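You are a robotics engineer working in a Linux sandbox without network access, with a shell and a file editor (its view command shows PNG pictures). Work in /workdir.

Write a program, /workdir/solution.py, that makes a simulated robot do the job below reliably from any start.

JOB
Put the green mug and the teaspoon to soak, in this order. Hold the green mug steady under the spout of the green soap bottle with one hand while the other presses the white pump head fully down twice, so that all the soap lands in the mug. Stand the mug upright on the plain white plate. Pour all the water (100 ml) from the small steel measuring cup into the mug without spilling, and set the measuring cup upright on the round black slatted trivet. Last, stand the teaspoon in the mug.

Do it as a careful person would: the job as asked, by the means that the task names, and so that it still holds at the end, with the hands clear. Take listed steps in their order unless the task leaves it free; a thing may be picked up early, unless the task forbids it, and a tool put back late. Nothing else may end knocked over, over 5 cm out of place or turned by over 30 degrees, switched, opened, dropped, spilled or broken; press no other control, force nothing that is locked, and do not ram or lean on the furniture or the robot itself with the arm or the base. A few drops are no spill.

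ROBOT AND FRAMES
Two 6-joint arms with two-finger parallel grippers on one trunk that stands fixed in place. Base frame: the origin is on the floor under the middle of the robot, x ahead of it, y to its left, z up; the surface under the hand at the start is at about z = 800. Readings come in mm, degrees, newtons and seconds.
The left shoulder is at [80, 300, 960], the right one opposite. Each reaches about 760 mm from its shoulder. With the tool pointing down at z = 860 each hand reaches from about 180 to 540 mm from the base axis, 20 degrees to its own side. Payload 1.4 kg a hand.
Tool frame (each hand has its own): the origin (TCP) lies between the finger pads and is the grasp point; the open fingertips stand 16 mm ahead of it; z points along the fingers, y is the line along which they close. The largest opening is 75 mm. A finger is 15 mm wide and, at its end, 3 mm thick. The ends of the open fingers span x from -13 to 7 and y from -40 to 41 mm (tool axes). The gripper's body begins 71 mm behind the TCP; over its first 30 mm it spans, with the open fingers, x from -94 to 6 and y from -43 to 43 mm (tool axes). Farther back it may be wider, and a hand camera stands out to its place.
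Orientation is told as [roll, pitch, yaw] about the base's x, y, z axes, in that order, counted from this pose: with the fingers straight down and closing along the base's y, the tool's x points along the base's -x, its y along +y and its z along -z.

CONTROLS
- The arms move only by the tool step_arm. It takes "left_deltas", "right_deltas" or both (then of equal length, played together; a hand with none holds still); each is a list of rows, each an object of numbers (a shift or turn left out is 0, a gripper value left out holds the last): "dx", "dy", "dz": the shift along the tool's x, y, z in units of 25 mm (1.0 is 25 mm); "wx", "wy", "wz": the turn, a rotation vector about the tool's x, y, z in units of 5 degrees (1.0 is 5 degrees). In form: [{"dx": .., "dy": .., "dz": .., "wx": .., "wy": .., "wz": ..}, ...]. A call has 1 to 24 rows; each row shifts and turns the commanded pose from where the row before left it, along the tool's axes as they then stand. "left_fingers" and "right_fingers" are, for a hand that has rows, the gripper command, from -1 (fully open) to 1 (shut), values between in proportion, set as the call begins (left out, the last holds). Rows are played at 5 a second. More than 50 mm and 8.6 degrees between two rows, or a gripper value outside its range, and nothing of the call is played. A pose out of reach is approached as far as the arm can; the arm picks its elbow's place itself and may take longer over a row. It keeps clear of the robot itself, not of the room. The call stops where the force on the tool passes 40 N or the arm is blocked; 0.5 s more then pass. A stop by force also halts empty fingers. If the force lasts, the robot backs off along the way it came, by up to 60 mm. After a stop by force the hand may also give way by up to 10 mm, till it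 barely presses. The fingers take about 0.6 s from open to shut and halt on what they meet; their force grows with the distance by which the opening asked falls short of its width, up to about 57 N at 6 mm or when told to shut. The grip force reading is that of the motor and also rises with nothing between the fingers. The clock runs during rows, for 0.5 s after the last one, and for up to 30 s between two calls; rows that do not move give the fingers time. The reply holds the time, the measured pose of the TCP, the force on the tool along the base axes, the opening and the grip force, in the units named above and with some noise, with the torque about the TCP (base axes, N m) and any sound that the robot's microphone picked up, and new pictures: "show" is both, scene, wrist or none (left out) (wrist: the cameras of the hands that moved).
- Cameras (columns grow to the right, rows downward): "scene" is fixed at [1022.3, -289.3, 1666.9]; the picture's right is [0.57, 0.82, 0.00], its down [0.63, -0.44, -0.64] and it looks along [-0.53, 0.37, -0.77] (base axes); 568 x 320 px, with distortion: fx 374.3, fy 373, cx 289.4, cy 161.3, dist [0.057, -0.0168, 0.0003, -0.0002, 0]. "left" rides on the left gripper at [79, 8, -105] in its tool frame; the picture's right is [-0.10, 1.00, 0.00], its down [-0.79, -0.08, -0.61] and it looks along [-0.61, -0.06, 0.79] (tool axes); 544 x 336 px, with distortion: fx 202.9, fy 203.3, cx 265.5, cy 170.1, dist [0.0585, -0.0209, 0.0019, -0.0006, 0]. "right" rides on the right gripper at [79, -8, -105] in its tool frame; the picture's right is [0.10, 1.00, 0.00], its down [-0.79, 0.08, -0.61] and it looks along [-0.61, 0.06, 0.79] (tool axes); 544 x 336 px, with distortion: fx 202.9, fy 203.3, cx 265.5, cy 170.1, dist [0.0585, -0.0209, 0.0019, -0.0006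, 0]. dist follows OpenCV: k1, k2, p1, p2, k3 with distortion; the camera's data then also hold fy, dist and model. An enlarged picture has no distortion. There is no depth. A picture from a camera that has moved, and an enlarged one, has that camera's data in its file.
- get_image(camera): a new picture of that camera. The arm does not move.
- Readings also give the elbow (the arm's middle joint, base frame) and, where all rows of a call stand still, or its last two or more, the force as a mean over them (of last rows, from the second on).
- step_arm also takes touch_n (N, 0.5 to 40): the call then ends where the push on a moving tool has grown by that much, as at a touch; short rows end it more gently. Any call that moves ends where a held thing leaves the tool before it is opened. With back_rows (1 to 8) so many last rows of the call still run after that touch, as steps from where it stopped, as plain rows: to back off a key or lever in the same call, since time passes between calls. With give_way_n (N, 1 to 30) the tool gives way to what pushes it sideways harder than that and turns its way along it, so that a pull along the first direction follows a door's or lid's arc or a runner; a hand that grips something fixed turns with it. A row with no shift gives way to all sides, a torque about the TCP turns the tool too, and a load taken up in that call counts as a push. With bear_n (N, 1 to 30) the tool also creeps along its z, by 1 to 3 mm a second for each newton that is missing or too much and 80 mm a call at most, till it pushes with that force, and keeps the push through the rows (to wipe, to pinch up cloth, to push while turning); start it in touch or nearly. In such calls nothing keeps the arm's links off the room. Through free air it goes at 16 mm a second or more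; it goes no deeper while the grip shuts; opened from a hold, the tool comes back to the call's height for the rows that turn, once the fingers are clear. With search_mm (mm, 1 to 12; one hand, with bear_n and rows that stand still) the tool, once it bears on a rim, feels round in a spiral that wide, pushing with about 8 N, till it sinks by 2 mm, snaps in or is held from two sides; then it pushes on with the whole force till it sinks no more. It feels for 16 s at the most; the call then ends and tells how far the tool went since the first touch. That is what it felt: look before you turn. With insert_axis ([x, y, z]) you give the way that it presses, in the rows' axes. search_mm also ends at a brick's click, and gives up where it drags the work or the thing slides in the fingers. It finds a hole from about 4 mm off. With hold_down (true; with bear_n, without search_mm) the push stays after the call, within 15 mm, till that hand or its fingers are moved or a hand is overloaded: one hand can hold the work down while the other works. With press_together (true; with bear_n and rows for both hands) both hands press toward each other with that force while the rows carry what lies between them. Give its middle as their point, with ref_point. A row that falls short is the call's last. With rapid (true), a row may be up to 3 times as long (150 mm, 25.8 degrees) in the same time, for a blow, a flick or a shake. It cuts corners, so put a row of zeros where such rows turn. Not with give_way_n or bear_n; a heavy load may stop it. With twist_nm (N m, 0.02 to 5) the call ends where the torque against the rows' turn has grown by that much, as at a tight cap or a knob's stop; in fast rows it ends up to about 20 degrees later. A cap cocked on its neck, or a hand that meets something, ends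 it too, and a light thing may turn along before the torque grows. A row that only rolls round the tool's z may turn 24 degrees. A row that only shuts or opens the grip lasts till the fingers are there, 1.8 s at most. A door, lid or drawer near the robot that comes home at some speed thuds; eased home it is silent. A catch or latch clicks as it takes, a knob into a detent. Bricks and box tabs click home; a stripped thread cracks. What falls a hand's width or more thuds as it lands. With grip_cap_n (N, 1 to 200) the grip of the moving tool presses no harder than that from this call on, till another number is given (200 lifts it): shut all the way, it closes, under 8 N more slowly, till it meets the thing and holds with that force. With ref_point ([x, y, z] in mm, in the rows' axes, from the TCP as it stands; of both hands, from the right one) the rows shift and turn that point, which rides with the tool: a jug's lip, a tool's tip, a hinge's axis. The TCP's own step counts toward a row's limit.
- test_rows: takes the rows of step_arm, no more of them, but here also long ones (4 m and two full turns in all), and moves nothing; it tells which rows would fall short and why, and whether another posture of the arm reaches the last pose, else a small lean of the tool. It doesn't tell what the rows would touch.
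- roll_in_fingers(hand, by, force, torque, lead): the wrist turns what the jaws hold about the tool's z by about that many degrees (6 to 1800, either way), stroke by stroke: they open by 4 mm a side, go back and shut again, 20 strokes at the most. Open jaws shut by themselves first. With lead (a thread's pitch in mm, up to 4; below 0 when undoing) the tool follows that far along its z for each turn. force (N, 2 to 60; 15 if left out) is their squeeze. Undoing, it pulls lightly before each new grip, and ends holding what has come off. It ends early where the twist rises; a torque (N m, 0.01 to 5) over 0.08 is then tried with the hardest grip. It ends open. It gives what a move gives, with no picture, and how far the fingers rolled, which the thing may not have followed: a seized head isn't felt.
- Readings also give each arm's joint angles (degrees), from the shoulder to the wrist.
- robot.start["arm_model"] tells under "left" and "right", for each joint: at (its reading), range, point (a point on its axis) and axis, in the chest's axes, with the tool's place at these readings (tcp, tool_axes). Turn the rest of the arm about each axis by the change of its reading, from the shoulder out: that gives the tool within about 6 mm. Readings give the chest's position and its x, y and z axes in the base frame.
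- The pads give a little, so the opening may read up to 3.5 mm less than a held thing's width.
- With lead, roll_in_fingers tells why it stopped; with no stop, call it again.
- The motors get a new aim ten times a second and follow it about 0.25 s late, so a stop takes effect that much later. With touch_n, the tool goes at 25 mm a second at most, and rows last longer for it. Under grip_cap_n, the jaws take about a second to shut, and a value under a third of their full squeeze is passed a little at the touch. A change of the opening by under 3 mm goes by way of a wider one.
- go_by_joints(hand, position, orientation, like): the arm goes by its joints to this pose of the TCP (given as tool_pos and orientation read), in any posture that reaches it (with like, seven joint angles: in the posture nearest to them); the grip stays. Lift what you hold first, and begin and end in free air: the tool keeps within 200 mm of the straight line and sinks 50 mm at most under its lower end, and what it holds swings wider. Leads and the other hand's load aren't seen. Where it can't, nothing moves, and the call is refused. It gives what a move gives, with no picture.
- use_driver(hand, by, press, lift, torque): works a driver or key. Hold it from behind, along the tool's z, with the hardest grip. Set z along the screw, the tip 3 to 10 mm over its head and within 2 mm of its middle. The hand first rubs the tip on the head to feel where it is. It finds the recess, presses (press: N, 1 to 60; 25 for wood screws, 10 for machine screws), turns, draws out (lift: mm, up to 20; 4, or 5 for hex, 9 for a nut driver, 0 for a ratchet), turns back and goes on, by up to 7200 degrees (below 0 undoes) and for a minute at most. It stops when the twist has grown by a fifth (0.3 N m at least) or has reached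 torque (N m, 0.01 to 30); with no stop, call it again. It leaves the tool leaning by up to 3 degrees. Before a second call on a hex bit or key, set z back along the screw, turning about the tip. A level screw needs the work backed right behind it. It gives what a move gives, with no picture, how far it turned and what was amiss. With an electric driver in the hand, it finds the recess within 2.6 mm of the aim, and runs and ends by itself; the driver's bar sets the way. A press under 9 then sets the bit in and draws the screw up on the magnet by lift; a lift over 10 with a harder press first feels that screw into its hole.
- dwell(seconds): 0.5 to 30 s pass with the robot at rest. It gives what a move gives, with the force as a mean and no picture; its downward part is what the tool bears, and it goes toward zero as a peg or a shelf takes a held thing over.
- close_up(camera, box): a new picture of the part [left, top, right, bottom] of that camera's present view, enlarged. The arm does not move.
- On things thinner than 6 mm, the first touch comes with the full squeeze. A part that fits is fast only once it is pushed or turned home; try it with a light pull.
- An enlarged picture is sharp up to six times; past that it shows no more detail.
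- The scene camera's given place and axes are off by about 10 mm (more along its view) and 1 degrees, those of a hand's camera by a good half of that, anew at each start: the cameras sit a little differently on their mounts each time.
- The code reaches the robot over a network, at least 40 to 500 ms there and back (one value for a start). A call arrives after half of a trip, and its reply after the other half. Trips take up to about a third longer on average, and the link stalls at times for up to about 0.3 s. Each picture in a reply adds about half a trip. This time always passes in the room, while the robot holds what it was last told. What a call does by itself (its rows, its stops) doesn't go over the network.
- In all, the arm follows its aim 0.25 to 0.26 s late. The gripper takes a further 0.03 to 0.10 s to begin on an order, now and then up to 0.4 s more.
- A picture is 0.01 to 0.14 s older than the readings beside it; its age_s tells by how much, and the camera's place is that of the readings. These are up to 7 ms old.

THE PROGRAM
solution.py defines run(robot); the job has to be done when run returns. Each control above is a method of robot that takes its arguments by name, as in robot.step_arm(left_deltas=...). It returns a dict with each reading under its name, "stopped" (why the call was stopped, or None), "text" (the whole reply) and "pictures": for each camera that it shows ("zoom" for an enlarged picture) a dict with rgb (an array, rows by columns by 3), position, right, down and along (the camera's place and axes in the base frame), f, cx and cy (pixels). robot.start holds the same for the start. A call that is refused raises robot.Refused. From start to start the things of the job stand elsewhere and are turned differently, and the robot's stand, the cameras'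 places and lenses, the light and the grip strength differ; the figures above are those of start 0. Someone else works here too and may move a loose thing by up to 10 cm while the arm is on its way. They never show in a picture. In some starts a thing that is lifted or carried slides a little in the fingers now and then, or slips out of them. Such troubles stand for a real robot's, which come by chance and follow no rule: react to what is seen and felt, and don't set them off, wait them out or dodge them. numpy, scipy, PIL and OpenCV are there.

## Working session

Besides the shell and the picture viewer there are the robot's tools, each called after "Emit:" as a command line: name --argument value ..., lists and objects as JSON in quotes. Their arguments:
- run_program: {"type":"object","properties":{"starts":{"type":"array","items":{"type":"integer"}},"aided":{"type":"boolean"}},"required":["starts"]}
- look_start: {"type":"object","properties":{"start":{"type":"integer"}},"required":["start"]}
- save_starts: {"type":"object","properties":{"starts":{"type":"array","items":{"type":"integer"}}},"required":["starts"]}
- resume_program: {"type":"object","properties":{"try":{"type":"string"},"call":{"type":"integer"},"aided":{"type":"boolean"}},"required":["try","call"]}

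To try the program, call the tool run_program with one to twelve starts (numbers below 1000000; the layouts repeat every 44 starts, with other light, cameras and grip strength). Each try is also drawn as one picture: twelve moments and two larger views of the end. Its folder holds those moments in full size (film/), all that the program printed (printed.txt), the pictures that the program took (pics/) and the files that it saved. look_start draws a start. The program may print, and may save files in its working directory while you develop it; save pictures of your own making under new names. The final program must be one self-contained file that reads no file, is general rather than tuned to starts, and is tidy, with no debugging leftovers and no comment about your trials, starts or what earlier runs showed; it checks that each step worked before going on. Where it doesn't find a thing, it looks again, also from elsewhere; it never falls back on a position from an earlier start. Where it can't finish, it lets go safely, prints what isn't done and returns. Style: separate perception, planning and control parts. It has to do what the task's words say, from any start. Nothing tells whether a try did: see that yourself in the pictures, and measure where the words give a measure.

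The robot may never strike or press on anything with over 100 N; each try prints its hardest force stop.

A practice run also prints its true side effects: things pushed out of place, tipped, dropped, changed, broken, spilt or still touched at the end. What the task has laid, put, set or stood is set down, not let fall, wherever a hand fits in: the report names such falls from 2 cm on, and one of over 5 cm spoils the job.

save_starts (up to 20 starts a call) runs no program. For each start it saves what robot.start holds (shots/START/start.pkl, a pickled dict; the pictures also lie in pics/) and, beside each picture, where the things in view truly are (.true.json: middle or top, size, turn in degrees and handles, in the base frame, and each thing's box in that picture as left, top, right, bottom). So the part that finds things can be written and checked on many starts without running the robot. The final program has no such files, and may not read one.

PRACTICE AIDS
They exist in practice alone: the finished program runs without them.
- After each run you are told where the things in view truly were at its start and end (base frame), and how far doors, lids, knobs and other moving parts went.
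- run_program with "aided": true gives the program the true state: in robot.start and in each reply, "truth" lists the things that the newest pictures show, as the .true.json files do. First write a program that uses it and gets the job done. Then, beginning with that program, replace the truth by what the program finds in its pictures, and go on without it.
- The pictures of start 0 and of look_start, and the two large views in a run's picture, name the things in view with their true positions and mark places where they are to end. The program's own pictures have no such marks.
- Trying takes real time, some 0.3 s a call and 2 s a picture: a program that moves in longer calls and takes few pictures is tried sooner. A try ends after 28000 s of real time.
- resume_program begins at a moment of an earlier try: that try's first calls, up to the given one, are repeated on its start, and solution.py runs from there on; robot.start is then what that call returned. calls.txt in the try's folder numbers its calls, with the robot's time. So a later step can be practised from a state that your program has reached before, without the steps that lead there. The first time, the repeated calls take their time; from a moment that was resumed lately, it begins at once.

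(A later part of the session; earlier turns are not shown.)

```bash
cd /workdir && cat src/c_planning.py
```

```text
from b_perception import *  # dev-only

# ======================================================================================
# PLANNING: free space, routes, grasps and the order of moves
# ======================================================================================

LEVER = np.array([10.0, 10.0, 7.5, 4.2, 3.2, 2.5])
HOVER = 50.0
NARROW = 20.0
PUMP_FORCE = 16.0
CLEAR_HEIGHT = 1090.0


def posture(side, x, y, z, heading, tilt):
    """Joint angles for a pose of the left tool, or for its mirror image."""
    return backward(pointing([x, y * SIGN[side], z], heading * SIGN[side], tilt), side)


PARK = {side: posture(side, 230, 430, 1130, 35, 45) for side in SIDES}
SURVEY = {side: [posture(side, *pose) for pose in ((270, 370, 1090, 20, 24), (270, 280, 1090, -10, 24), (250, 160, 1090, -40, 24))]
          for side in SIDES}


def travel(first, last):
    """About how far the arm's parts move between two postures."""
    return length((last - first) * LEVER)


def raised(poses, height):
    return shift(np.multiply.outer(height, UP)) @ poses


def combinations(*choices):
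    return [grid.ravel() for grid in np.meshgrid(*[np.asarray(c, float) for c in choices], indexing="ij")]


def shortfall(values, plenty):
    return (1.0 - np.clip(values / plenty, 0.0, 1.0)) ** 2


def sphere_gap(these, those):
    return (cdist(these[:, :3], those[:, :3]) - those[:, 3]).min(1) - these[:, 3]


class Space:
    """Where one arm can go among the things and the other arm, as the belief has them."""

    FAR = 60.0

    def __init__(self, belief, table, side, without=(), hollow=(), other_arm=True, floor=TABLE_Z):
        self.side, self.table, self.floor = side, table, floor
        self.base, self.offset = belief.base(side), belief.model_joints(side) - belief.joints[side]
        self.drums, self.clouds = [("mast", MAST, False)], []
        for name in belief.anchor:
            if name not in without and belief.holder.get(name) != side:
                pose, solid = belief.pose(name), SOLIDS[name]
                x, y, z = pose[:3, 3]
                self.drums += [(name, (x, y, radius, z + bottom, z + top), name in hollow) for radius, bottom, top in solid.drums]
                self.clouds += [(name, move_beads(pose, solid.beads))] if len(solid.beads) else []
        if other_arm:
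            other = other_side(side)
            self.clouds += [("arm", move_beads(belief.base(other), part))
                            for part in arm_parts(belief.model_joints(other), other, belief.opening[other])]

    def joints(self, tools):
        """What the joints should read for the tool truly to be at these poses."""
        return backward(inverse(self.base) @ tools, self.side) - self.offset

    def tool(self, joints):
        return self.base @ forward(joints + self.offset, self.side)

    def arm(self, joints, opening):
        return [move_beads(self.base, part) for part in arm_parts(joints + self.offset, self.side, opening)]

    def gaps(self, spheres, ignore=()):
        """How far each sphere is from the nearest thing, leaving the table aside."""
        flat = spheres.reshape(-1, 4)
        x, y, z, radii = np.ascontiguousarray(flat.T, np.float32)
        gap = np.minimum(self.table.clutter_distance(flat), length(np.maximum(np.abs(flat[:, :3] - BEAM_MIDDLE) - BEAM_HALF, 0.0)))
        for name, (cx, cy, radius, bottom, top), hollow in self.drums:
            near = np.flatnonzero((np.abs(x - cx) < radius + self.FAR + radii) & (np.abs(y - cy) < radius + self.FAR + radii))
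            if name not in ignore and len(near):
                out, over = np.hypot(x[near] - cx, y[near] - cy) - radius, np.maximum(bottom - z[near], z[near] - top)
                out = np.abs(out + 2.0) - 2.0 if hollow else out
                distance = np.hypot(np.maximum(out, 0.0), np.maximum(over, 0.0)) + np.minimum(np.maximum(out, over), 0.0)
                gap[near] = np.minimum(gap[near], distance)
        gap = gap - radii
        for name, cloud in self.clouds:
            low, high = (cloud[:, :3] - cloud[:, 3:]).min(0) - self.FAR, (cloud[:, :3] + cloud[:, 3:]).max(0) + self.FAR
            near = np.flatnonzero((y > low[1] - radii) & (y < high[1] + radii) & (z > low[2] - radii) & (z < high[2] + radii)
                                  & (x > low[0] - radii) & (x < high[0] + radii))
            if name not in ignore and len(near):
                gap[near] = np.minimum(gap[near], sphere_gap(flat[near], cloud))
        return np.minimum(gap, self.FAR).reshape(spheres.shape[:-1])

    def clearance(self, joints, opening, load=None, ignore=(), touching=False):
        """The smallest gap of the arm and its load (beads in the tool's frame) in each posture.

        The load, or else the fingers, may meet the things in ignore; with touching, both may meet the table.
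        """
        if len(joints) > 1500:
            return np.concatenate([self.clearance(part, opening, load, ignore, touching) for part in np.array_split(joints, 2)])
        parts = self.arm(joints, opening)
        gap = np.minimum(self.gaps(np.concatenate(parts[:2], 1), ignore if load is None else ()).min(1),
                         self.gaps(np.concatenate(parts[2:], 1)).min(1))
        hand = np.concatenate(parts[2 * touching:5], 1)
        if load is not None:
            carried = move_beads(self.tool(joints), load)
            gap = np.minimum(gap, self.gaps(carried, ignore).min(1))
            hand = hand if touching else np.concatenate([hand, carried], 1)
        gap = np.minimum(gap, (hand[..., 2] - hand[..., 3]).min(1) - self.floor)
        own = np.concatenate([parts[-1], np.tile(np.r_[arm_root(self.side) - 35.0 * UP, 65.0], (len(joints), 1, 1))], 1)
        hand = hand[:, ::2, None]
        return np.minimum(gap, (length(hand[..., :3] - own[:, None, :, :3]) - hand[..., 3] - own[:, None, :, 3]).min((1, 2)))

    def strain(self, paths, opening, load=None, ignore=()):
        """A cost for each path of tool poses that grows near joint limits and obstacles."""
        joints = self.joints(paths)
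        room = np.minimum(joint_room(joints), np.nan_to_num(0.6 * (joints[..., 2] - 20.0))).min(-1)
        able = (room > 1.0) & (np.abs(np.diff(joints, axis=-2)).max((-1, -2), initial=0.0) < 70.0)
        costs = np.full(len(paths), np.inf)
        if able.any():
            gap = self.clearance(joints[able].reshape(-1, 6), opening, load, ignore, True).reshape(able.sum(), -1).min(1)
            costs[able] = np.where(gap > 3.0, 3.0 * shortfall(room[able], 22.0) + 4.0 * shortfall(gap, 30.0), np.inf)
        return costs


def load_beads(name, hold):
    """A held thing's beads in the tool's frame; hold is the tool's pose in the thing's frame."""
    return move_beads(inverse(hold), np.vstack(SOLIDS[name].parts()))


class Router:
    """Finds a way between two postures, as legs that are straight in the joints.

    A held vessel is kept level. The margin to obstacles tapers toward ends that lie closer to them.
    """

    MARGINS, TAPER, STEP = (26.0, 14.0, 7.0), 0.16, 20.0

    def __init__(self, space, opening, name=None, hold=None):
        self.space, self.opening = space, opening
        self.load = None if name is None else load_beads(name, hold)
        self.up = hold[2, :3] if name in ("mug", "cup") else None
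        self.rng = np.random.default_rng(1)

    def _level(self, joints):
        if self.up is None:
            return joints
        tools = self.space.tool(joints)
        up = tools[:, :3, :3] @ self.up
        axis = np.cross(up, UP)
        sine = length(axis)[:, None] + 1e-9
        angles = np.degrees(np.arctan2(sine, up[:, 2:])) * ramp(travel(joints, self.ends[0]), 0.0, 120.0)[:, None]
        tools[:, :3, :3] = twist(np.c_[0 * axis, axis / sine * angles])[:, :3, :3] @ tools[:, :3, :3]
        return self.space.joints(tools)

    def _legs(self, firsts, lasts):
        firsts, lasts = np.broadcast_arrays(np.atleast_2d(firsts), np.atleast_2d(lasts))
        counts = 2 + np.int32(travel(firsts, lasts) / self.STEP)
        cuts = np.cumsum(counts)
        joints = self._level(np.vstack([np.linspace(a, b, n) for a, b, n in zip(firsts, lasts, counts)]))
        joints[cuts - counts], joints[cuts - 1] = firsts, lasts
        return np.split(joints, cuts[:-1])

    def _free(self, joints):
        free = joint_room(joints) > min(joint_room(self.ends).min(), 1.0) - 0.5
        if free.any():
            needed = np.minimum((self.end_gaps - 1.5 + self.TAPER * travel(joints[free, None], self.ends)).min(1), self.margin)
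            free[free] = self.space.clearance(joints[free], self.opening, self.load) >= needed
        return free

    def _passable(self, firsts, lasts):
        legs = self._legs(firsts, lasts)
        passable = np.array([travel(leg[1:], leg[:-1]).max() < 3.5 * self.STEP for leg in legs])
        for part in (slice(2, None, 4), slice(None)):
            checked = [leg[part] if len(leg) > 4 else leg for leg, ok in zip(legs, passable) if ok]
            if checked:
                cuts = np.cumsum([0] + [len(leg) for leg in checked[:-1]])
                passable[passable] = np.logical_and.reduceat(self._free(np.vstack(checked)), cuts)
        return passable

    def _samples(self, count, width):
        share = np.clip(self.rng.uniform(-0.4, 1.4, (count, 1)), 0.0, 1.0)
        scatter = width * self.rng.uniform(0.1, 1.0, (count, 1)) * self.rng.standard_normal((count, 6)) / np.sqrt(LEVER * 10.0)
        tools = self.space.tool(self.ends[0] + share * (self.ends[1] - self.ends[0]) + scatter)
        tools = raised(tools, self.rng.uniform(0.0, 1.0, count) ** 2 * 220.0)
        joints = self.space.joints(tools[(tools[:, 0, 3] > 140.0) & (tools[:, 2, 3] < 1300.0)])
        joints = self._level(joints[joint_room(joints) > -20.0])
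        return joints[self._free(joints)][:100]

    def _waypoints(self):
        """Grow a tree from each end till some posture can be reached from both."""
        trees = [[[end]] for end in self.ends]
        for width in (150.0, 220.0, 120.0, 300.0, 200.0, 400.0, 250.0, 300.0):
            nodes, grown = self._samples(500, width), []
            if not len(nodes):
                continue
            for tree in trees:
                tips = np.array([branch[-1] for branch in tree])
                parents = (travel(nodes[:, None], tips) + [60.0 * len(branch) for branch in tree]).argmin(1)
                grown.append({i: tree[parents[i]] + [nodes[i]] for i in np.flatnonzero(self._passable(tips[parents], nodes))})
                tree += grown[-1].values()
            ways = [np.array(grown[0][i] + grown[1][i][-2::-1]) for i in grown[0] if i in grown[1]]
            if ways:
                return min(ways, key=lambda way: travel(way[1:], way[:-1]).sum())
        return None

    def route(self, start, goal):
        """The legs of a way from start to goal, or None."""
        self.ends = np.array([start, goal])
        self.end_gaps = self.space.clearance(self.ends, self.opening, self.load)
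        for self.margin in self.MARGINS:
            way = self.ends if self._passable(start, goal)[0] else self._waypoints()
            if way is not None:
                break
        else:
            return None
        legs = []
        while len(way) > 1:
            skip = 1 + np.flatnonzero(np.r_[True, self._passable(way[0], way[2:]) if len(way) > 2 else []]).max()
            legs, way = legs + self._legs(way[0], way[skip]), way[skip:]
        return legs


def way_up(space, joints, opening, height):
    """Legs that lift an empty hand out from among the things, stepping aside first where that helps."""
    start, facing = space.tool(joints), turn("z", joints[0])
    tilts, heights = np.arange(0.0, 60.0, 1.5), np.linspace(start[2, 3], max(height, start[2, 3] + 10.0), 16)
    attitudes = facing @ turn("y", -tilts) @ inverse(facing) @ shift(-start[:3, 3]) @ start
    best = (-np.inf, None)
    for aside in [np.zeros(3)] + [way * direction(azimuth) for way in (20.0, 40.0, 70.0) for azimuth in np.arange(0.0, 360.0, 30.0)]:
        first = space.joints(between(start, shift(aside) @ start, 6))
        places = start[:3, 3] + aside + np.outer(heights - start[2, 3], UP)
        options = space.joints(shift(places)[:, None] @ attitudes)
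        able = (joint_room(options) > min(joint_room(joints), 2.0) - 0.5) & (options[..., 2] > min(joints[2], 28.0) - 0.5)
        rise = options[np.arange(len(heights)), np.maximum.accumulate(able.argmax(1))]
        path = np.vstack([first, rise])
        if able.any(1).all() and (joint_room(path) > -1.5).all():
            gaps = space.clearance(path, opening)
            gone = np.r_[0.0, np.cumsum(length(np.diff(space.tool(path)[:, :3, 3], axis=0)))]
            merit = np.minimum(gaps - np.minimum(gaps[0] + 0.6 * gone, 30.0), 0.0).min() - 0.05 * length(aside)
            best = max(best, (merit, [first, rise] if aside.any() else [rise]), key=lambda pair: pair[0])
    return best[1]


def viewpoints(space, belief, target, earlier=()):
    """Postures from which a hand's camera has a near and open view of a point, the best first."""
    side, rng = space.side, np.random.default_rng(len(earlier))
    heading, tilt, distance, u, v = rng.uniform([-80, 0, 200, -0.6, -0.6], [80, 55, 480, 0.6, -0.2], (1500, 5)).T
    attitudes = pointing(np.zeros(3), azimuth_of(target - arm_root(side)) + heading, tilt)
    rays = np.c_[u, v, np.ones_like(u)]
    seen = carry(belief.mount[side], rays * (distance / length(rays))[:, None])
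    tools = shift(target - (attitudes[:, :3, :3] @ seen[..., None])[..., 0]) @ attitudes
    eyes = (tools @ belief.mount[side])[:, :3, 3]
    costs = space.strain(tools[:, None], NARROW) + distance / 100.0
    able = np.flatnonzero(np.isfinite(costs))
    if not len(able):
        return []
    joints, costs, eyes = space.joints(tools[able]), costs[able], eyes[able]
    toward = (eyes - target) / distance[able, None]
    line = target + toward[:, None] * np.arange(70.0, 200.0, 20.0)[:, None]
    costs += 3.0 * shortfall(space.gaps(np.concatenate([line, 0 * line[..., :1]], -1)).min(1), 25.0)
    costs += 3.0 * shortfall(toward[:, 2], 0.8) + travel(joints, belief.joints[side]) / 1000.0
    for eye in earlier:
        costs += 4.0 * shortfall(length(toward - (eye - target) / length(eye - target)), 0.8)
    costs[space.clearance(joints, NARROW) < 30.0] = np.inf
    return [(costs[i], joints[i]) for i in np.argsort(costs)[:4] if np.isfinite(costs[i])]


@dataclass(eq=False)
class Grasp:
    """A way to hold a thing. Poses are the tool's in the thing's frame."""
    hold: np.ndarray
    opening: float
    widths: tuple
    cost: float = 0.0
    wobbles: np.ndarray = field(default_factory=lambda: np.eye(4)[None])
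    wobble_costs: np.ndarray = field(default_factory=lambda: np.zeros(1))

    def approaches(self, pose):
        """Tool poses from which the closing fingers get this hold on a thing."""
        return pose @ self.wobbles @ self.hold


def mug_grasps():
    handle = [Grasp(pointing([64, 0, 68], 180, tilt), 44, (9, 19), cost) for tilt, cost in ((32, 0.3), (45, 0), (58, 0))]
    handle += [Grasp(pointing([67, 0, 70], 180, 67), 44, (9, 19), 0.3)]
    handle += [Grasp(pointing([66, 0, 66], 0, tilt), 44, (9, 19), 1.0) for tilt in (0, 15)]
    return handle + [Grasp(pointing(37 * direction(azimuth) + 88 * UP, azimuth + way, tilt), 34, (2, 16), cost)
                     for azimuth in np.arange(60.0, 301.0, 30.0) for way in (90, -90)
                     for tilt, cost in ((15, 1.0), (32, 0.7), (45, 0.5), (58, 0.7))]


def cup_grasps():
    return [Grasp(pointing([along, 0, 49.5], heading, tilt), 44, (13, 22), cost) for along, heading, tilt, cost in
            ((76, 180, 0, 0.4), (76, 180, 15, 0.2), (74, 180, 28, 0), (74, 180, 40, 0), (74, 180, 50, 0), (88, 180, 50, 0.3),
             (88, 180, 59, 0.4), (66, 0, 0, 0.4), (66, 0, 15, 0.4), (66, 0, 28, 0.4), (66, 0, 40, 0.6))]


def spoon_grasps():
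    """The fingertips go down to the table; jaws that are a little askew turn the spoon into line."""
    grasps = []
    for along, slopes in ((72.0, (0, 8, -8, 15, -15)), (86.0, (0, 6, -6))):
        slope, skew = combinations(slopes, (0, 10, -10, 20, -20))
        wobbles = shift([along, 0, 0]) @ turn("z", skew) @ turn("x", slope) @ shift([-along, 0, 0])
        for heading, tilt in zip(*combinations((0, 180), (0, 15, 30, 43))):
            hold = pointing([along, 0, 0], heading, tilt) @ shift([-6.0 * min(tilt / 15.0, 1.0), 0, -16])
            grasps.append(Grasp(hold, 26, (0.6, 10), 0.0, wobbles, (slope / 11.0) ** 2 + (skew / 18.0) ** 2))
    return grasps


def spoon_holds(grasp, width):
    """Poses of the spoon in the tool's frame: flat as it lay or, between narrow jaws, rolled onto either edge."""
    if width > 4.0:
        return inverse(grasp.hold)[None]
    along = carry(grasp.hold, [0.0, 0.0, 16.0])[0]
    heights = np.interp([along - 6.0, along, along + 6.0], SPOON_HANDLE[:, 0], SPOON_HANDLE[:, 2])
    gripped = shift([along, 0.0, heights[1]]) @ turn("y", np.degrees(np.arctan2(heights[0] - heights[2], 12.0)))
    rolled = shift([along, 0.0, 5.0]) @ turn("y", 7.0) @ turn("x", [90.0, -90.0]) @ inverse(gripped)
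    return inverse(grasp.hold) @ rolled


GRASPS = {"mug": mug_grasps(), "cup": cup_grasps(), "spoon": spoon_grasps()}


@dataclass
class Station:
    """The ways in which a held thing can do one step: for each, a few of its poses and a cost."""
    name: str
    paths: np.ndarray
    costs: np.ndarray
    meets: tuple = ()
    lets_go: bool = True

    def rate(self, space, grasp):
        opening = grasp.opening if self.lets_go else grasp.widths[1]
        return self.costs + space.strain(self.paths @ grasp.hold, opening, load_beads(self.name, grasp.hold), self.meets)

    def only(self, way):
        return Station(self.name, self.paths[[way]], np.zeros(1), self.meets, self.lets_go)


def seat_station(belief, name, support):
    """Stand a thing on a support, near its middle."""
    centre = belief.pose(support)[:3, 3]
    limit = {"plate": 22.0, "trivet": 40.0}[support]
    homeward = [azimuth_of(arm_root(side) - centre) for side in SIDES]
    places = np.vstack([np.zeros(3)] + [share * limit * direction(way) for way in homeward for share in (0.5, 1.0)])
    place, yaw = combinations(range(len(places)), np.arange(0.0, 360.0, 15.0))
    offsets = places[place.astype(int)]
    seats = standing(*(centre + offsets)[:, :2].T, yaw, TABLE_Z + PROFILES[support][1][0])
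    handle_ends = carry(seats, SOLIDS[name].beads[:, :3].max(0))
    over_spoon = shortfall(length((handle_ends - carry(belief.pose("spoon"), [70.0, 0.0, 0.0]))[:, :2]), 150.0)
    return Station(name, np.stack([raised(seats, HOVER), seats], 1), 0.8 * (length(offsets) / limit) ** 2 + 8.0 * over_spoon, (support,))


def spare_station(belief, space, name):
    """Lay a thing down on bare table, to take it up in another way."""
    spots = space.table.spots()
    room = np.minimum(space.table.room(spots), space.gaps(np.c_[spots, np.full((len(spots), 2), [TABLE_Z + 15.0, 0.0])]) + 15.0)
    distances = np.array([length(spots - arm_root(side)[:2]) for side in SIDES])
    able = (room > 68.0) & (distances.min(0) < 640.0) & (distances.min(0) > 260.0)
    spots = spots[able][peaks(spots[able], -distances.max(0)[able], 55.0, 9 if name == "mug" else 14)]
    spot, yaw = combinations(range(len(spots)), np.arange(0.0, 360.0, 30.0 if name == "mug" else 15.0))
    seats = standing(*spots[spot.astype(int)].T, yaw)
    if name == "spoon":
        seats = seats @ shift([-50.0, 0, 0])
        seats = seats[space.table.room(carry(seats, np.array([SPOON_TIP, SPOON_HANDLE[-1]]))).min(1) > 35.0]
    return Station(name, np.stack([raised(seats, HOVER), seats], 1), np.zeros(len(seats)))


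def pouring(mug, angles, heading, lip, swing):
    """Poses of the cup as it tips, with its lip close over the middle of the mug."""
    tip, past_middle = np.radians(np.clip(angles, 0.1, 90.0)), 3.0
    height = MUG_HEIGHT + 9.0 + np.minimum(CUP_HEIGHT * np.cos(tip), (MUG_RADIUS + past_middle) / np.tan(tip))
    heading = heading + swing * np.asarray(angles) / 100.0
    return (shift(mug[:3, 3] + past_middle * direction(heading) + np.multiply.outer(height, UP)) @ turn("z", heading)
            @ turn("y", angles) @ turn("z", -lip) @ shift(-CUP_RADIUS * direction(lip) - CUP_HEIGHT * UP))


class PourStation(Station):
    LAST_ANGLE = 104.0
    WAYS = np.array(combinations(np.arange(0.0, 360.0, 15.0), (70, 90, 110, 130, 155, 180, 205, 230, 250, 270, 290), (0, 35, -35))).T

    def __init__(self, belief):
        angles = np.linspace(0.0, self.LAST_ANGLE, 5)
        paths = pouring(belief.pose("mug"), angles, *self.WAYS.T[..., None])
        super().__init__("cup", paths, 0.4 * np.abs(self.WAYS[:, 2]) / 35.0, ("mug",), False)


def spoon_station(belief):
    """Lower the spoon into the mug, bowl first, leaning a little or not at all."""
    lean, toward, spin, drop = combinations((0, 11, 22), np.arange(0.0, 360.0, 45.0), np.arange(0.0, 360.0, 20.0), (3, 13))
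    lean, toward, spin, drop = (values[(lean > 0) | (toward == 0)] for values in (lean, toward, spin, drop))
    tips = belief.pose("mug")[:3, 3] + np.outer(MUG_FLOOR + drop, UP) - 0.62 * lean[:, None] * direction(toward)
    attitudes = turn("z", toward) @ turn("y", lean - 90.0) @ turn("x", spin) @ shift(-SPOON_TIP)
    above = belief.pose("mug")[:3, 3] + (MUG_HEIGHT + 22.0) * UP
    mouth = belief.pose("mug")[:3, 3] + (MUG_HEIGHT - 35.0) * UP
    paths = np.stack([shift(above) @ attitudes, shift(mouth) @ attitudes, shift(tips) @ attitudes], 1)
    return Station("spoon", paths, 0.5 * (lean / 22.0) ** 2 + 0.08 * drop, ("mug", "plate"))


def soap_paths(belief):
    """Poses of the mug before the spout and under it, and their costs."""
    bottle = belief.pose("bottle")
    aside, height, yaw = combinations((0, 8, -8, 15, -15), (24, 13), np.arange(0.0, 360.0, 12.0))
    holds = bottle @ standing(87.0, aside, yaw, height)
    return np.stack([shift(15.0 * bottle[:3, 0] + 5.0 * UP) @ holds, holds], 1), (aside / 11.0) ** 2 + 0.8 * (height < 20)


def press_paths(belief):
    """Tool poses with the fingertips over the pump head, on it, and at the end of its stroke."""
    top = carry(belief.pose("bottle"), PUMP_TOP)
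    heading, tilt, short = combinations(np.arange(0.0, 360.0, 6.0), (20, 35, 48, 58, 66, 74, 82, 90), (0, 6))
    heading, tilt, short = (values[(tilt > 80) | (short == 0) & ((tilt > 70) | (heading % 12 == 0))] for values in (heading, tilt, short))
    touch = pointing(top - short[:, None] * direction(heading), heading, tilt) @ shift(-FINGERTIP)
    return np.stack([raised(touch, 25.0), touch, raised(touch, -PUMP_STROKE)], 1), ((tilt - 50.0) / 35.0) ** 2 + 0.3 * short


def pressing_aim(joints, side, share=1.0):
    """The command under which the soft joints press the fingertips down."""
    return joints + joint_sag(joints, side, FINGERTIP, share * PUMP_FORCE)


def coarse(parts):
    """Fewer beads for the parts of an arm, in one list."""
    return np.vstack([part[..., ::3 if part.shape[-2] > 12 else 1, :].reshape(-1, 4) for part in parts])


@dataclass
class Press:
    """One of the press_paths, with the beads that the arm sweeps through, and those of its command."""
    way: int
    cost: float
    body: np.ndarray
    command: np.ndarray

    def cost_beside(self, body, command):
        """The cost beside the other arm. The robot keeps the commands of its arms apart too."""
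        gaps = np.array([sphere_gap(body, self.body).min() - 8.0, sphere_gap(command, self.command).min() + 2.0])
        return self.cost + 3.0 * shortfall(gaps, 40.0).sum() if gaps.min() > 0.0 else np.inf


def holder_beads(space, joints, grasp):
    """An arm with the mug in its hand as it truly stands, and the arm as it is commanded."""
    mug = move_beads(space.tool(joints), load_beads("mug", grasp.hold))
    return coarse(space.arm(joints, grasp.widths[1]) + [mug[:24], mug[24:36], mug[36:]]), coarse(arm_parts(joints, space.side, grasp.widths[1]))


class SoapStation(Station):
    """Hold the mug under the nozzle in such a way that the other hand can press the pump."""

    def __init__(self, planner):
        bottle = planner.belief.pose("bottle")
        super().__init__("mug", *soap_paths(planner.belief), (), False)
        self.stream = move_beads(bottle, beads([NOZZLE, NOZZLE - 60.0 * UP], 7, 4))
        self.presses = {side: self._presses(planner, side) for side in SIDES}

    @staticmethod
    def _presses(planner, side):
        space = planner.space(side, without=("bottle", "mug"), other_arm=False)
        paths, costs = press_paths(planner.belief)
        costs = costs + space.strain(paths, 2.0) + 2.0 * np.nan_to_num(np.abs(space.joints(paths[:, -1])[:, 4])) / 90.0
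        able, presses = np.flatnonzero(np.isfinite(costs)), []
        for way in able[peaks(carry(paths[able, 1], -WRIST_TO_TCP), -costs[able], 14.0, 60)]:
            joints = space.joints(paths[way])
            aims = pressing_aim(joints[-1], side, np.linspace(0.0, 1.0, 6))
            if joint_room(aims).min() > 1.0:
                presses.append(Press(way, costs[way], coarse(space.arm(joints[::2], 2.0)), coarse(arm_parts(aims, side, 2.0))))
        return presses

    def rate(self, space, grasp):
        costs, presses = super().rate(space, grasp), self.presses[other_side(space.side)]
        totals = np.full(len(costs), np.inf)
        for way in np.argsort(costs)[:40 * bool(presses)]:
            if costs[way] + presses[0].cost >= totals.min() + 0.3:
                break
            joints = space.joints(self.paths[way, -1] @ grasp.hold)
            if sphere_gap(np.vstack(space.arm(joints, grasp.widths[1])), self.stream).min() > 12.0:
                holder = holder_beads(space, joints, grasp)
                for press in presses:
                    if costs[way] + press.cost < min(totals[way], totals.min() + 1.5):
                        totals[way] = min(totals[way], costs[way] + press.cost_beside(*holder))
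        return totals


class Planner:
    """Chooses hands, grasps and places so that all the steps left for a thing can be done."""

    REGRASP = 3.0

    def __init__(self, belief, table):
        self.belief, self.table = belief, table
        self.letdowns = Counter()

    def space(self, side, **options):
        return Space(self.belief, self.table, side, **options)

    def _spaces(self, name):
        return {side: self.space(side, without=(name,), hollow=("mug",), other_arm=False) for side in SIDES}

    def _costs_ahead(self, name, stations, holds, spare=None):
        """What all steps cost from each hold on: if the next move is the first step, and if it is to lay the thing down."""
        spaces, picking = self._spaces(name), np.array([grasp.cost + self.letdowns[side, grasp] for side, grasp in holds])
        if spare is not None:
            placing = np.array([spare.rate(spaces[side], grasp) for side, grasp in holds]).reshape(len(holds), -1)
        ahead, lying = np.zeros(len(holds)), None
        for station in stations[::-1]:
            doing = ahead + [station.rate(spaces[side], grasp).min() if np.isfinite(cost) else np.inf
                             for (side, grasp), cost in zip(holds, ahead)]
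            ahead = doing
            for _ in range(0 if spare is None else 2):
                lying = self.REGRASP + (placing + (picking + ahead)[:, None]).min(0)
                ahead = np.minimum(doing, (placing + lying).min(1, initial=np.inf))
        return ahead, doing, None if spare is None else placing + lying

    def picks(self, name, stations):
        """Ways to take a thing up, the best first, as (side, grasp, tool pose)."""
        spaces, pose, options = self._spaces(name), self.belief.pose(name), []
        holds = [(side, grasp) for side in SIDES for grasp in GRASPS[name]]
        supports = () if on_table(pose) else tuple(PROFILES)
        for side, grasp in holds:
            tools = grasp.approaches(pose)
            paths = np.stack([raised(tools, HOVER), tools], 1)
            costs = grasp.cost + grasp.wobble_costs + spaces[side].strain(paths, grasp.opening, ignore=supports)
            options.append((costs.min() + self.letdowns[side, grasp], tools[costs.argmin()]))
        taking = np.array([cost for cost, _ in options])
        able, totals = np.flatnonzero(np.isfinite(taking)), np.full(len(holds), np.inf)
        totals[able] = taking[able] + self._costs_ahead(name, stations, [holds[i] for i in able])[0]
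        if len(able) and totals.min() > taking.min() + self.REGRASP + 1.5 * len(stations):
            totals = taking + self._costs_ahead(name, stations, holds, spare_station(self.belief, spaces["left"], name))[0]
        self.totals = np.sort(totals)  # dev-only
        return [(*holds[i], options[i][1]) for i in np.argsort(totals) if np.isfinite(totals[i])]

    def works(self, station, side, grasp):
        return np.isfinite(station.rate(self._spaces(station.name)[side], grasp)).any()

    def next_station(self, name, stations, side, grasp):
        """Where a held thing goes next, and what each way of that station costs."""
        space = self._spaces(name)[side]
        direct = self._costs_ahead(name, stations, [(side, grasp)])[0][0]
        self.totals = [direct]  # dev-only
        if direct > self.REGRASP + 1.5 * len(stations):
            spare = spare_station(self.belief, space, name)
            holds = [(side, replace(grasp, cost=np.inf))] + [(hand, other) for hand in SIDES for other in GRASPS[name]]
            _, doing, laying = self._costs_ahead(name, stations, holds, spare)
            if laying[0].min(initial=np.inf) < doing[0] - 0.5:
                return spare, laying[0]
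        return stations[0], stations[0].rate(space, grasp)
```

```bash
cd /workdir && cat src/d_control.py src/a_models.py
```

```text
from c_planning import *  # dev-only

# ======================================================================================
# CONTROL: moving the soft arms
# ======================================================================================

ROW_SHIFT, ROW_TURN, ROW_JOINT = 42.0, 7.0, 7.0
MAX_ROWS, EASE_ROWS = 24, 3
FULL_OPENING = 75.0


class Arm:
    """One arm. Paths are joint angles as the motors read them.

    The command leads each joint by its friction and is raised by the sag under the load.
    """

    def __init__(self, robot, side):
        self.robot, self.side, self.listener = robot, side, None
        self.load_point, self.load = np.zeros(3), 0.0
        self._read(robot.start)
        self._forget_command()

    def _read(self, reply):
        self.reply = reply
        self.joints = read_joints(reply, self.side)
        self.opening = reply[self.side + "_gripper_width"]

    def _forget_command(self):
        self.aim, self.goal = self.joints.copy(), self.joints.copy()
        self.lead, self.bias = np.zeros(6), np.zeros(6)

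    def _sag(self, joints, load):
        return joint_sag(joints, self.side, self.load_point, load)

    def rows(self, aims):
        """Rows of step_arm that take the command through these joint angles."""
        poses = forward(np.vstack([self.aim, aims]), self.side)
        steps = untwist(inverse(poses[:-1]) @ poses[1:]) / np.repeat([25.0, 5.0], 3)
        return [dict(zip(("dx", "dy", "dz", "wx", "wy", "wz"), map(float, step))) for step in steps]

    def _play(self, aims, **options):
        reply = self.robot.step_arm(**{self.side + "_deltas": self.rows(aims)}, **options)
        self._read(reply)
        self.listener(reply)
        self.aim = aims[-1]
        if reply["stopped"]:
            self._forget_command()
            raise Trouble(f"the {self.side} arm was stopped: {reply['stopped']}")

    def follow(self, path, speed=1.0, load=None):
        """Go along a path; with load, the weight that is borne changes to it on the way."""
        path = np.vstack([self.goal, path])
        loads = np.linspace(self.load, self.load if load is None else load, len(path))
        leads = [self.lead]
        for step in np.diff(path, axis=0):
            leads.append(np.clip(leads[-1] + 2.0 * step, -DEADBAND, DEADBAND))
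        aims = np.vstack([self.aim, (path + self.bias + leads - self._sag(path, loads))[1:]])
        aims = np.clip(aims, JOINT_LOW - [0, 1, 1.5, 0.7, 0.7, 0.7], JOINT_HIGH + 0.7)
        poses = forward(aims, self.side)
        steps = untwist(inverse(poses[:-1]) @ poses[1:])
        cost = np.max([length(steps[:, :3]) / ROW_SHIFT, length(steps[:, 3:]) / ROW_TURN,
                       np.abs(np.diff(aims, axis=0)).max(1) / ROW_JOINT], axis=0) / speed
        progress = np.r_[0.0, np.cumsum(cost + 1e-6)]
        self.goal, self.lead, self.load = path[-1], leads[-1], loads[-1]
        calls = int(np.ceil(progress[-1] / (MAX_ROWS - EASE_ROWS - 1)))
        for call in range(calls):
            share = progress[-1] / calls
            count = int(np.ceil(share)) + (EASE_ROWS if share > 0.4 else 1)
            pace = np.minimum(np.minimum(np.arange(count), np.arange(count)[::-1]) + 1.0, EASE_ROWS + 1)
            at = share * (call + np.cumsum(pace) / pace.sum())
            self._play(np.stack([np.interp(at, progress, column) for column in aims.T], -1))

    def miss(self):
        """How far the tool reads from where it should be."""
        return length(forward(self.joints, self.side)[:3, 3] - forward(self.goal, self.side)[:3, 3])

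    def settle(self, within=2.0, tries=3):
        """Nudge the command until the joints read what they should."""
        for _ in range(tries):
            error = self.goal - self.joints
            if self.miss() < within and np.abs(error).max() < within / 2.0:
                return
            way = np.sign(error) * (np.abs(error) > 0.3 * DEADBAND)
            slack = np.where(way == 0, 0.0, way * DEADBAND - self.lead)
            self.bias += np.where(np.abs(slack) < 0.5 * DEADBAND, 0.9 * error * np.abs(way),
                                  way * np.maximum(np.abs(error) - np.abs(slack), 0.0))
            self.lead = self.lead + slack
            self.follow(self.goal[None], 0.5)

    def fingers(self, opening, force=200.0):
        """Open to a width; at zero, shut with at most that force."""
        command = float(np.clip(1.0 - 2.0 * opening / FULL_OPENING, -1.0, 1.0))
        self._play(np.tile(self.aim, (6, 1)), grip_cap_n=force, **{self.side + "_fingers": command})

    def _pressing(self, bottom):
        return np.linspace(self.aim, pressing_aim(bottom, self.side) + self.bias + self.lead, 9)

    def can_stroke(self, bottom):
        """Whether the robot would play the whole command of a stroke."""
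        return "fall short" not in self.robot.test_rows(**{self.side + "_deltas": self.rows(self._pressing(bottom)[1:])})["text"]

    def stroke(self, bottom):
        """Press down toward these joint angles with the pump's force and let up again, in one call."""
        down = self._pressing(bottom)
        self._play(np.vstack([down[1:], np.tile(down[-1], (6, 1)), down[-2::-1]]))

    def softness(self):
        """How far the load's point sinks for each newton."""
        places = carry(forward(np.array([self.goal, self.goal + self._sag(self.goal, 1.0)]), self.side), self.load_point)
        return places[0, 2] - places[1, 2]

    def weight(self):
        """The load as the lag of the wrist's joints tells it."""
        unit = self._sag(self.joints, 1.0)
        lag = self.joints - self.aim + self.lead
        return float(unit @ lag / (unit @ unit))


class Mover:
    """Moves both arms among the things. Poses are where the tools truly are."""

    WATCH_DISTANCE = 90.0

    def __init__(self, arms, planner):
        self.arms, self.planner, self.belief = arms, planner, planner.belief
        self.floor = TABLE_Z
        for arm in arms.values():
            arm.listener = self.belief.read

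    def held(self, side):
        return next((name for name, holder in self.belief.holder.items() if holder == side), None)

    def space(self, side):
        return self.planner.space(side, hollow=("mug",), floor=self.floor)

    def go(self, side, joints, watch=None):
        """Take an arm to a posture along a free route, if there is one; call watch shortly before it arrives."""
        arm, name = self.arms[side], self.held(side)
        if np.abs(joints - arm.goal).max() < 0.5:
            return True
        hold, speed = (None, 0.9) if name is None else (inverse(self.belief.local(name)), 0.6)
        legs = joint_room(joints) > 0.0 and Router(self.space(side), arm.opening, name, hold).route(arm.goal, joints)
        for leg in legs or ():
            near = length(forward(leg, side)[:, :3, 3] - forward(joints, side)[:3, 3]) < self.WATCH_DISTANCE
            if watch is not None and near[-1] and not near[0]:
                arm.follow(leg[:near.argmax()], speed)
                watch()
                leg = leg[near.argmax():]
            arm.follow(leg, speed)
        return bool(legs)

    def go_to(self, side, tool, watch=None):
        return self.go(side, self.space(side).joints(tool), watch)

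    def sweep(self, side, tools, speed=0.4, load=None):
        """Take the tool through these poses."""
        path = self.space(side).joints(tools)
        if joint_room(path).min() < -1.0:
            raise Trouble(f"the {side} arm does not reach")
        self.arms[side].follow(path, speed, load)

    def goal(self, side):
        return self.space(side).tool(self.arms[side].goal)

    def glide(self, side, tool, speed=0.4, load=None):
        self.sweep(side, between(self.goal(side), tool, 8), speed, load)

    def aim(self, side, tool, speed=0.4):
        """Go straight to a pose and correct what the soft joints leave."""
        self.glide(side, tool, speed)
        self.arms[side].settle()
        if self.arms[side].miss() > 9.0:
            raise Trouble(f"something holds the {side} hand up")

    def rise(self, side, height):
        """Lift an empty hand out from among the things."""
        arm = self.arms[side]
        if self.belief.tool(side)[2, 3] < height - 15.0:
            for leg in way_up(self.planner.space(side, hollow=("mug",)), arm.goal, arm.opening, height) or ():
                arm.follow(leg, 0.5)

    def back_off(self, side):
        """Draw open fingers back from what they have let go of, as far as there is room, and lift them."""
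        space, start = self.planner.space(side, hollow=("mug",)), self.goal(side)
        aways = start @ shift(np.outer([-35.0, -22.0, -10.0, 0.0], UP))
        costs = space.strain(np.stack([aways, raised(aways, 30.0), raised(aways, 60.0)], 1), self.arms[side].opening)
        away = aways[np.argmin(costs + [0.0, 0.5, 1.0, 1.5])] if np.isfinite(costs).any() else start
        self.glide(side, away, 0.2, load=0.0)
        self.glide(side, raised(away, 60.0))

    def park(self, side):
        if not self.go(side, PARK[side]):
            self.rise(side, CLEAR_HEIGHT)
            if not self.go(side, PARK[side]):
                raise Trouble(f"the {side} arm finds no way back")
from a_geometry import *  # dev-only

# ---- Solids: upright drums (radius, bottom, top) and beads (x, y, z, radius). ----


def spaced(points, count):
    """Evenly spaced points on a line through the given ones."""
    points = np.asarray(points, float)
    way = np.r_[0.0, np.cumsum(length(np.diff(points, axis=0)))]
    return np.stack([np.interp(np.linspace(0.0, way[-1], count), way, column) for column in points.T], -1)


def beads(points, count, radius):
    return np.c_[spaced(points, count), np.full(count, float(radius))]


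def arc(radius, height, first=-180.0, last=180.0):
    return radius * direction(np.linspace(first, last, 73)) + height * UP


def move_beads(poses, spheres):
    centres = carry(poses, spheres[..., :3])
    return np.concatenate([centres, np.broadcast_to(spheres[..., 3:], centres.shape[:-1] + (1,))], -1)


def finger_beads(opening, sign):
    ridges = (beads([(4, 2, 14), (4, 2, -64)], 6, 2), beads([(-5, 2, 14), (-58, 4, -42), (-92, 4, -54)], 8, 2),
              beads([(3, 5, -12), (3, 22, -54), (3, 22, -64)], 5, 3), beads([(-28, 8, -12), (-57, 16, -43), (-91, 21, -60)], 4, 3))
    return (np.vstack(ridges) + [0, opening / 2.0, 0, 0]) * [1, sign, 1, 1]


PALM = np.vstack([beads([(-6, y, -78), (-82, y, -78)], 4, 14) for y in (-31, 0, 31)])
MOTOR = beads([(-44, 0, -108), (-44, 0, -166)], 3, 34)
CAMERA_STALK = np.vstack([beads([(0, 0, -117), (56, 0, -117)], 4, 12), [(84, 0, -113, 23)]])
LIMBS = ((4, beads([(0, 0, 20), (0, 0, 74)], 2, 42)), (2, beads([(0, 0, 0), (60, 0, 60)], 2, 46)),
         (2, beads([(95, 0, 60), (215, 0, 60)], 4, 36)), (1, beads([(0, 0, 60), (0, 0, 225)], 4, 42)))
FINGERTIP = np.array([5.0, 0.0, 15.0])
BEAM_MIDDLE, BEAM_HALF = np.array([40.0, 0.0, 755.0]), np.array([120.0, 435.0, 100.0])
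MAST = (-35.0, 0.0, 30.0, 850.0, 2000.0)


def hand_parts(opening):
    """The convex parts of a hand, in its tool frame."""
    return [finger_beads(opening, 1), finger_beads(opening, -1), PALM, MOTOR, CAMERA_STALK]


def arm_parts(joints, side, opening):
    """The convex parts of a hand and its arm."""
    frames = link_poses(joints, side)
    return ([move_beads(frames[-1], part) for part in hand_parts(opening)]
            + [move_beads(frames[link], part) for link, part in LIMBS])


@dataclass
class Solid:
    drums: tuple = ()
    beads: np.ndarray = field(default_factory=lambda: np.zeros((0, 4)))

    def parts(self):
        """The convex parts, each as beads."""
        drums = [np.vstack([beads(arc(radius, height), 13, 0)[1:] for height in (bottom, (bottom + top) / 2, top)])
                 for radius, bottom, top in self.drums]
        return drums + ([self.beads] if len(self.beads) else [])


# Each thing's frame: origin under its axis (the spoon's: under its bowl), x toward its handle or spout.
MUG_RADIUS, MUG_HEIGHT, MUG_FLOOR = 39.0, 95.0, 6.0
CUP_RADIUS, CUP_HEIGHT = 39.0, 52.0
MUG_HANDLE = np.array([(42, 0, 80), (54, 0, 82), (65, 0, 76), (71, 0, 65), (71, 0, 52), (65, 0, 37), (54, 0, 25), (42, 0, 18)])
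SPOON_HANDLE = np.array([(22, 0, 10), (37, 0, 13), (52, 0, 12), (72, 0, 7.2), (95, 0, 3.2), (116, 0, 2.8)])
SPOON_TIP = np.array([-23.0, 0.0, 8.0])
PUMP_TOP, NOZZLE = np.array([0.0, 0.0, 176.0]), np.array([71.0, 0.0, 153.0])
PUMP_STROKE = 13.0
CARRIED = ("mug", "cup", "spoon")
# The upper faces of the supports: radii, and the heights at them.
PROFILES = {"plate": ((0.0, 62.0, 100.0), (6.5, 6.5, 19.0)), "trivet": ((0.0, 90.0), (18.0, 18.0))}

SOLIDS = {
    "mug": Solid(((MUG_RADIUS, 0, MUG_HEIGHT),), beads(MUG_HANDLE, 8, 8)),
    "cup": Solid(((CUP_RADIUS, 0, CUP_HEIGHT),), beads([(48, 0, 49), (117, 0, 49)], 6, 10)),
    "spoon": Solid((), np.vstack([beads(SPOON_HANDLE, 8, 4), beads([(-10, 0, 6), (10, 0, 6)], 2, 13)])),
    "bottle": Solid(((40, 0, 108), (17, 108, 176)), beads([(20, 0, 168), (71, 0, 168), (71, 0, 157)], 8, 4)),
    "plate": Solid(((100, 0, 20),)),
    "trivet": Solid(((90, 0, 18),)),
    "roll": Solid(((56, 0, 230),)),
    "jug": Solid(((62, 0, 145),)),
}
```

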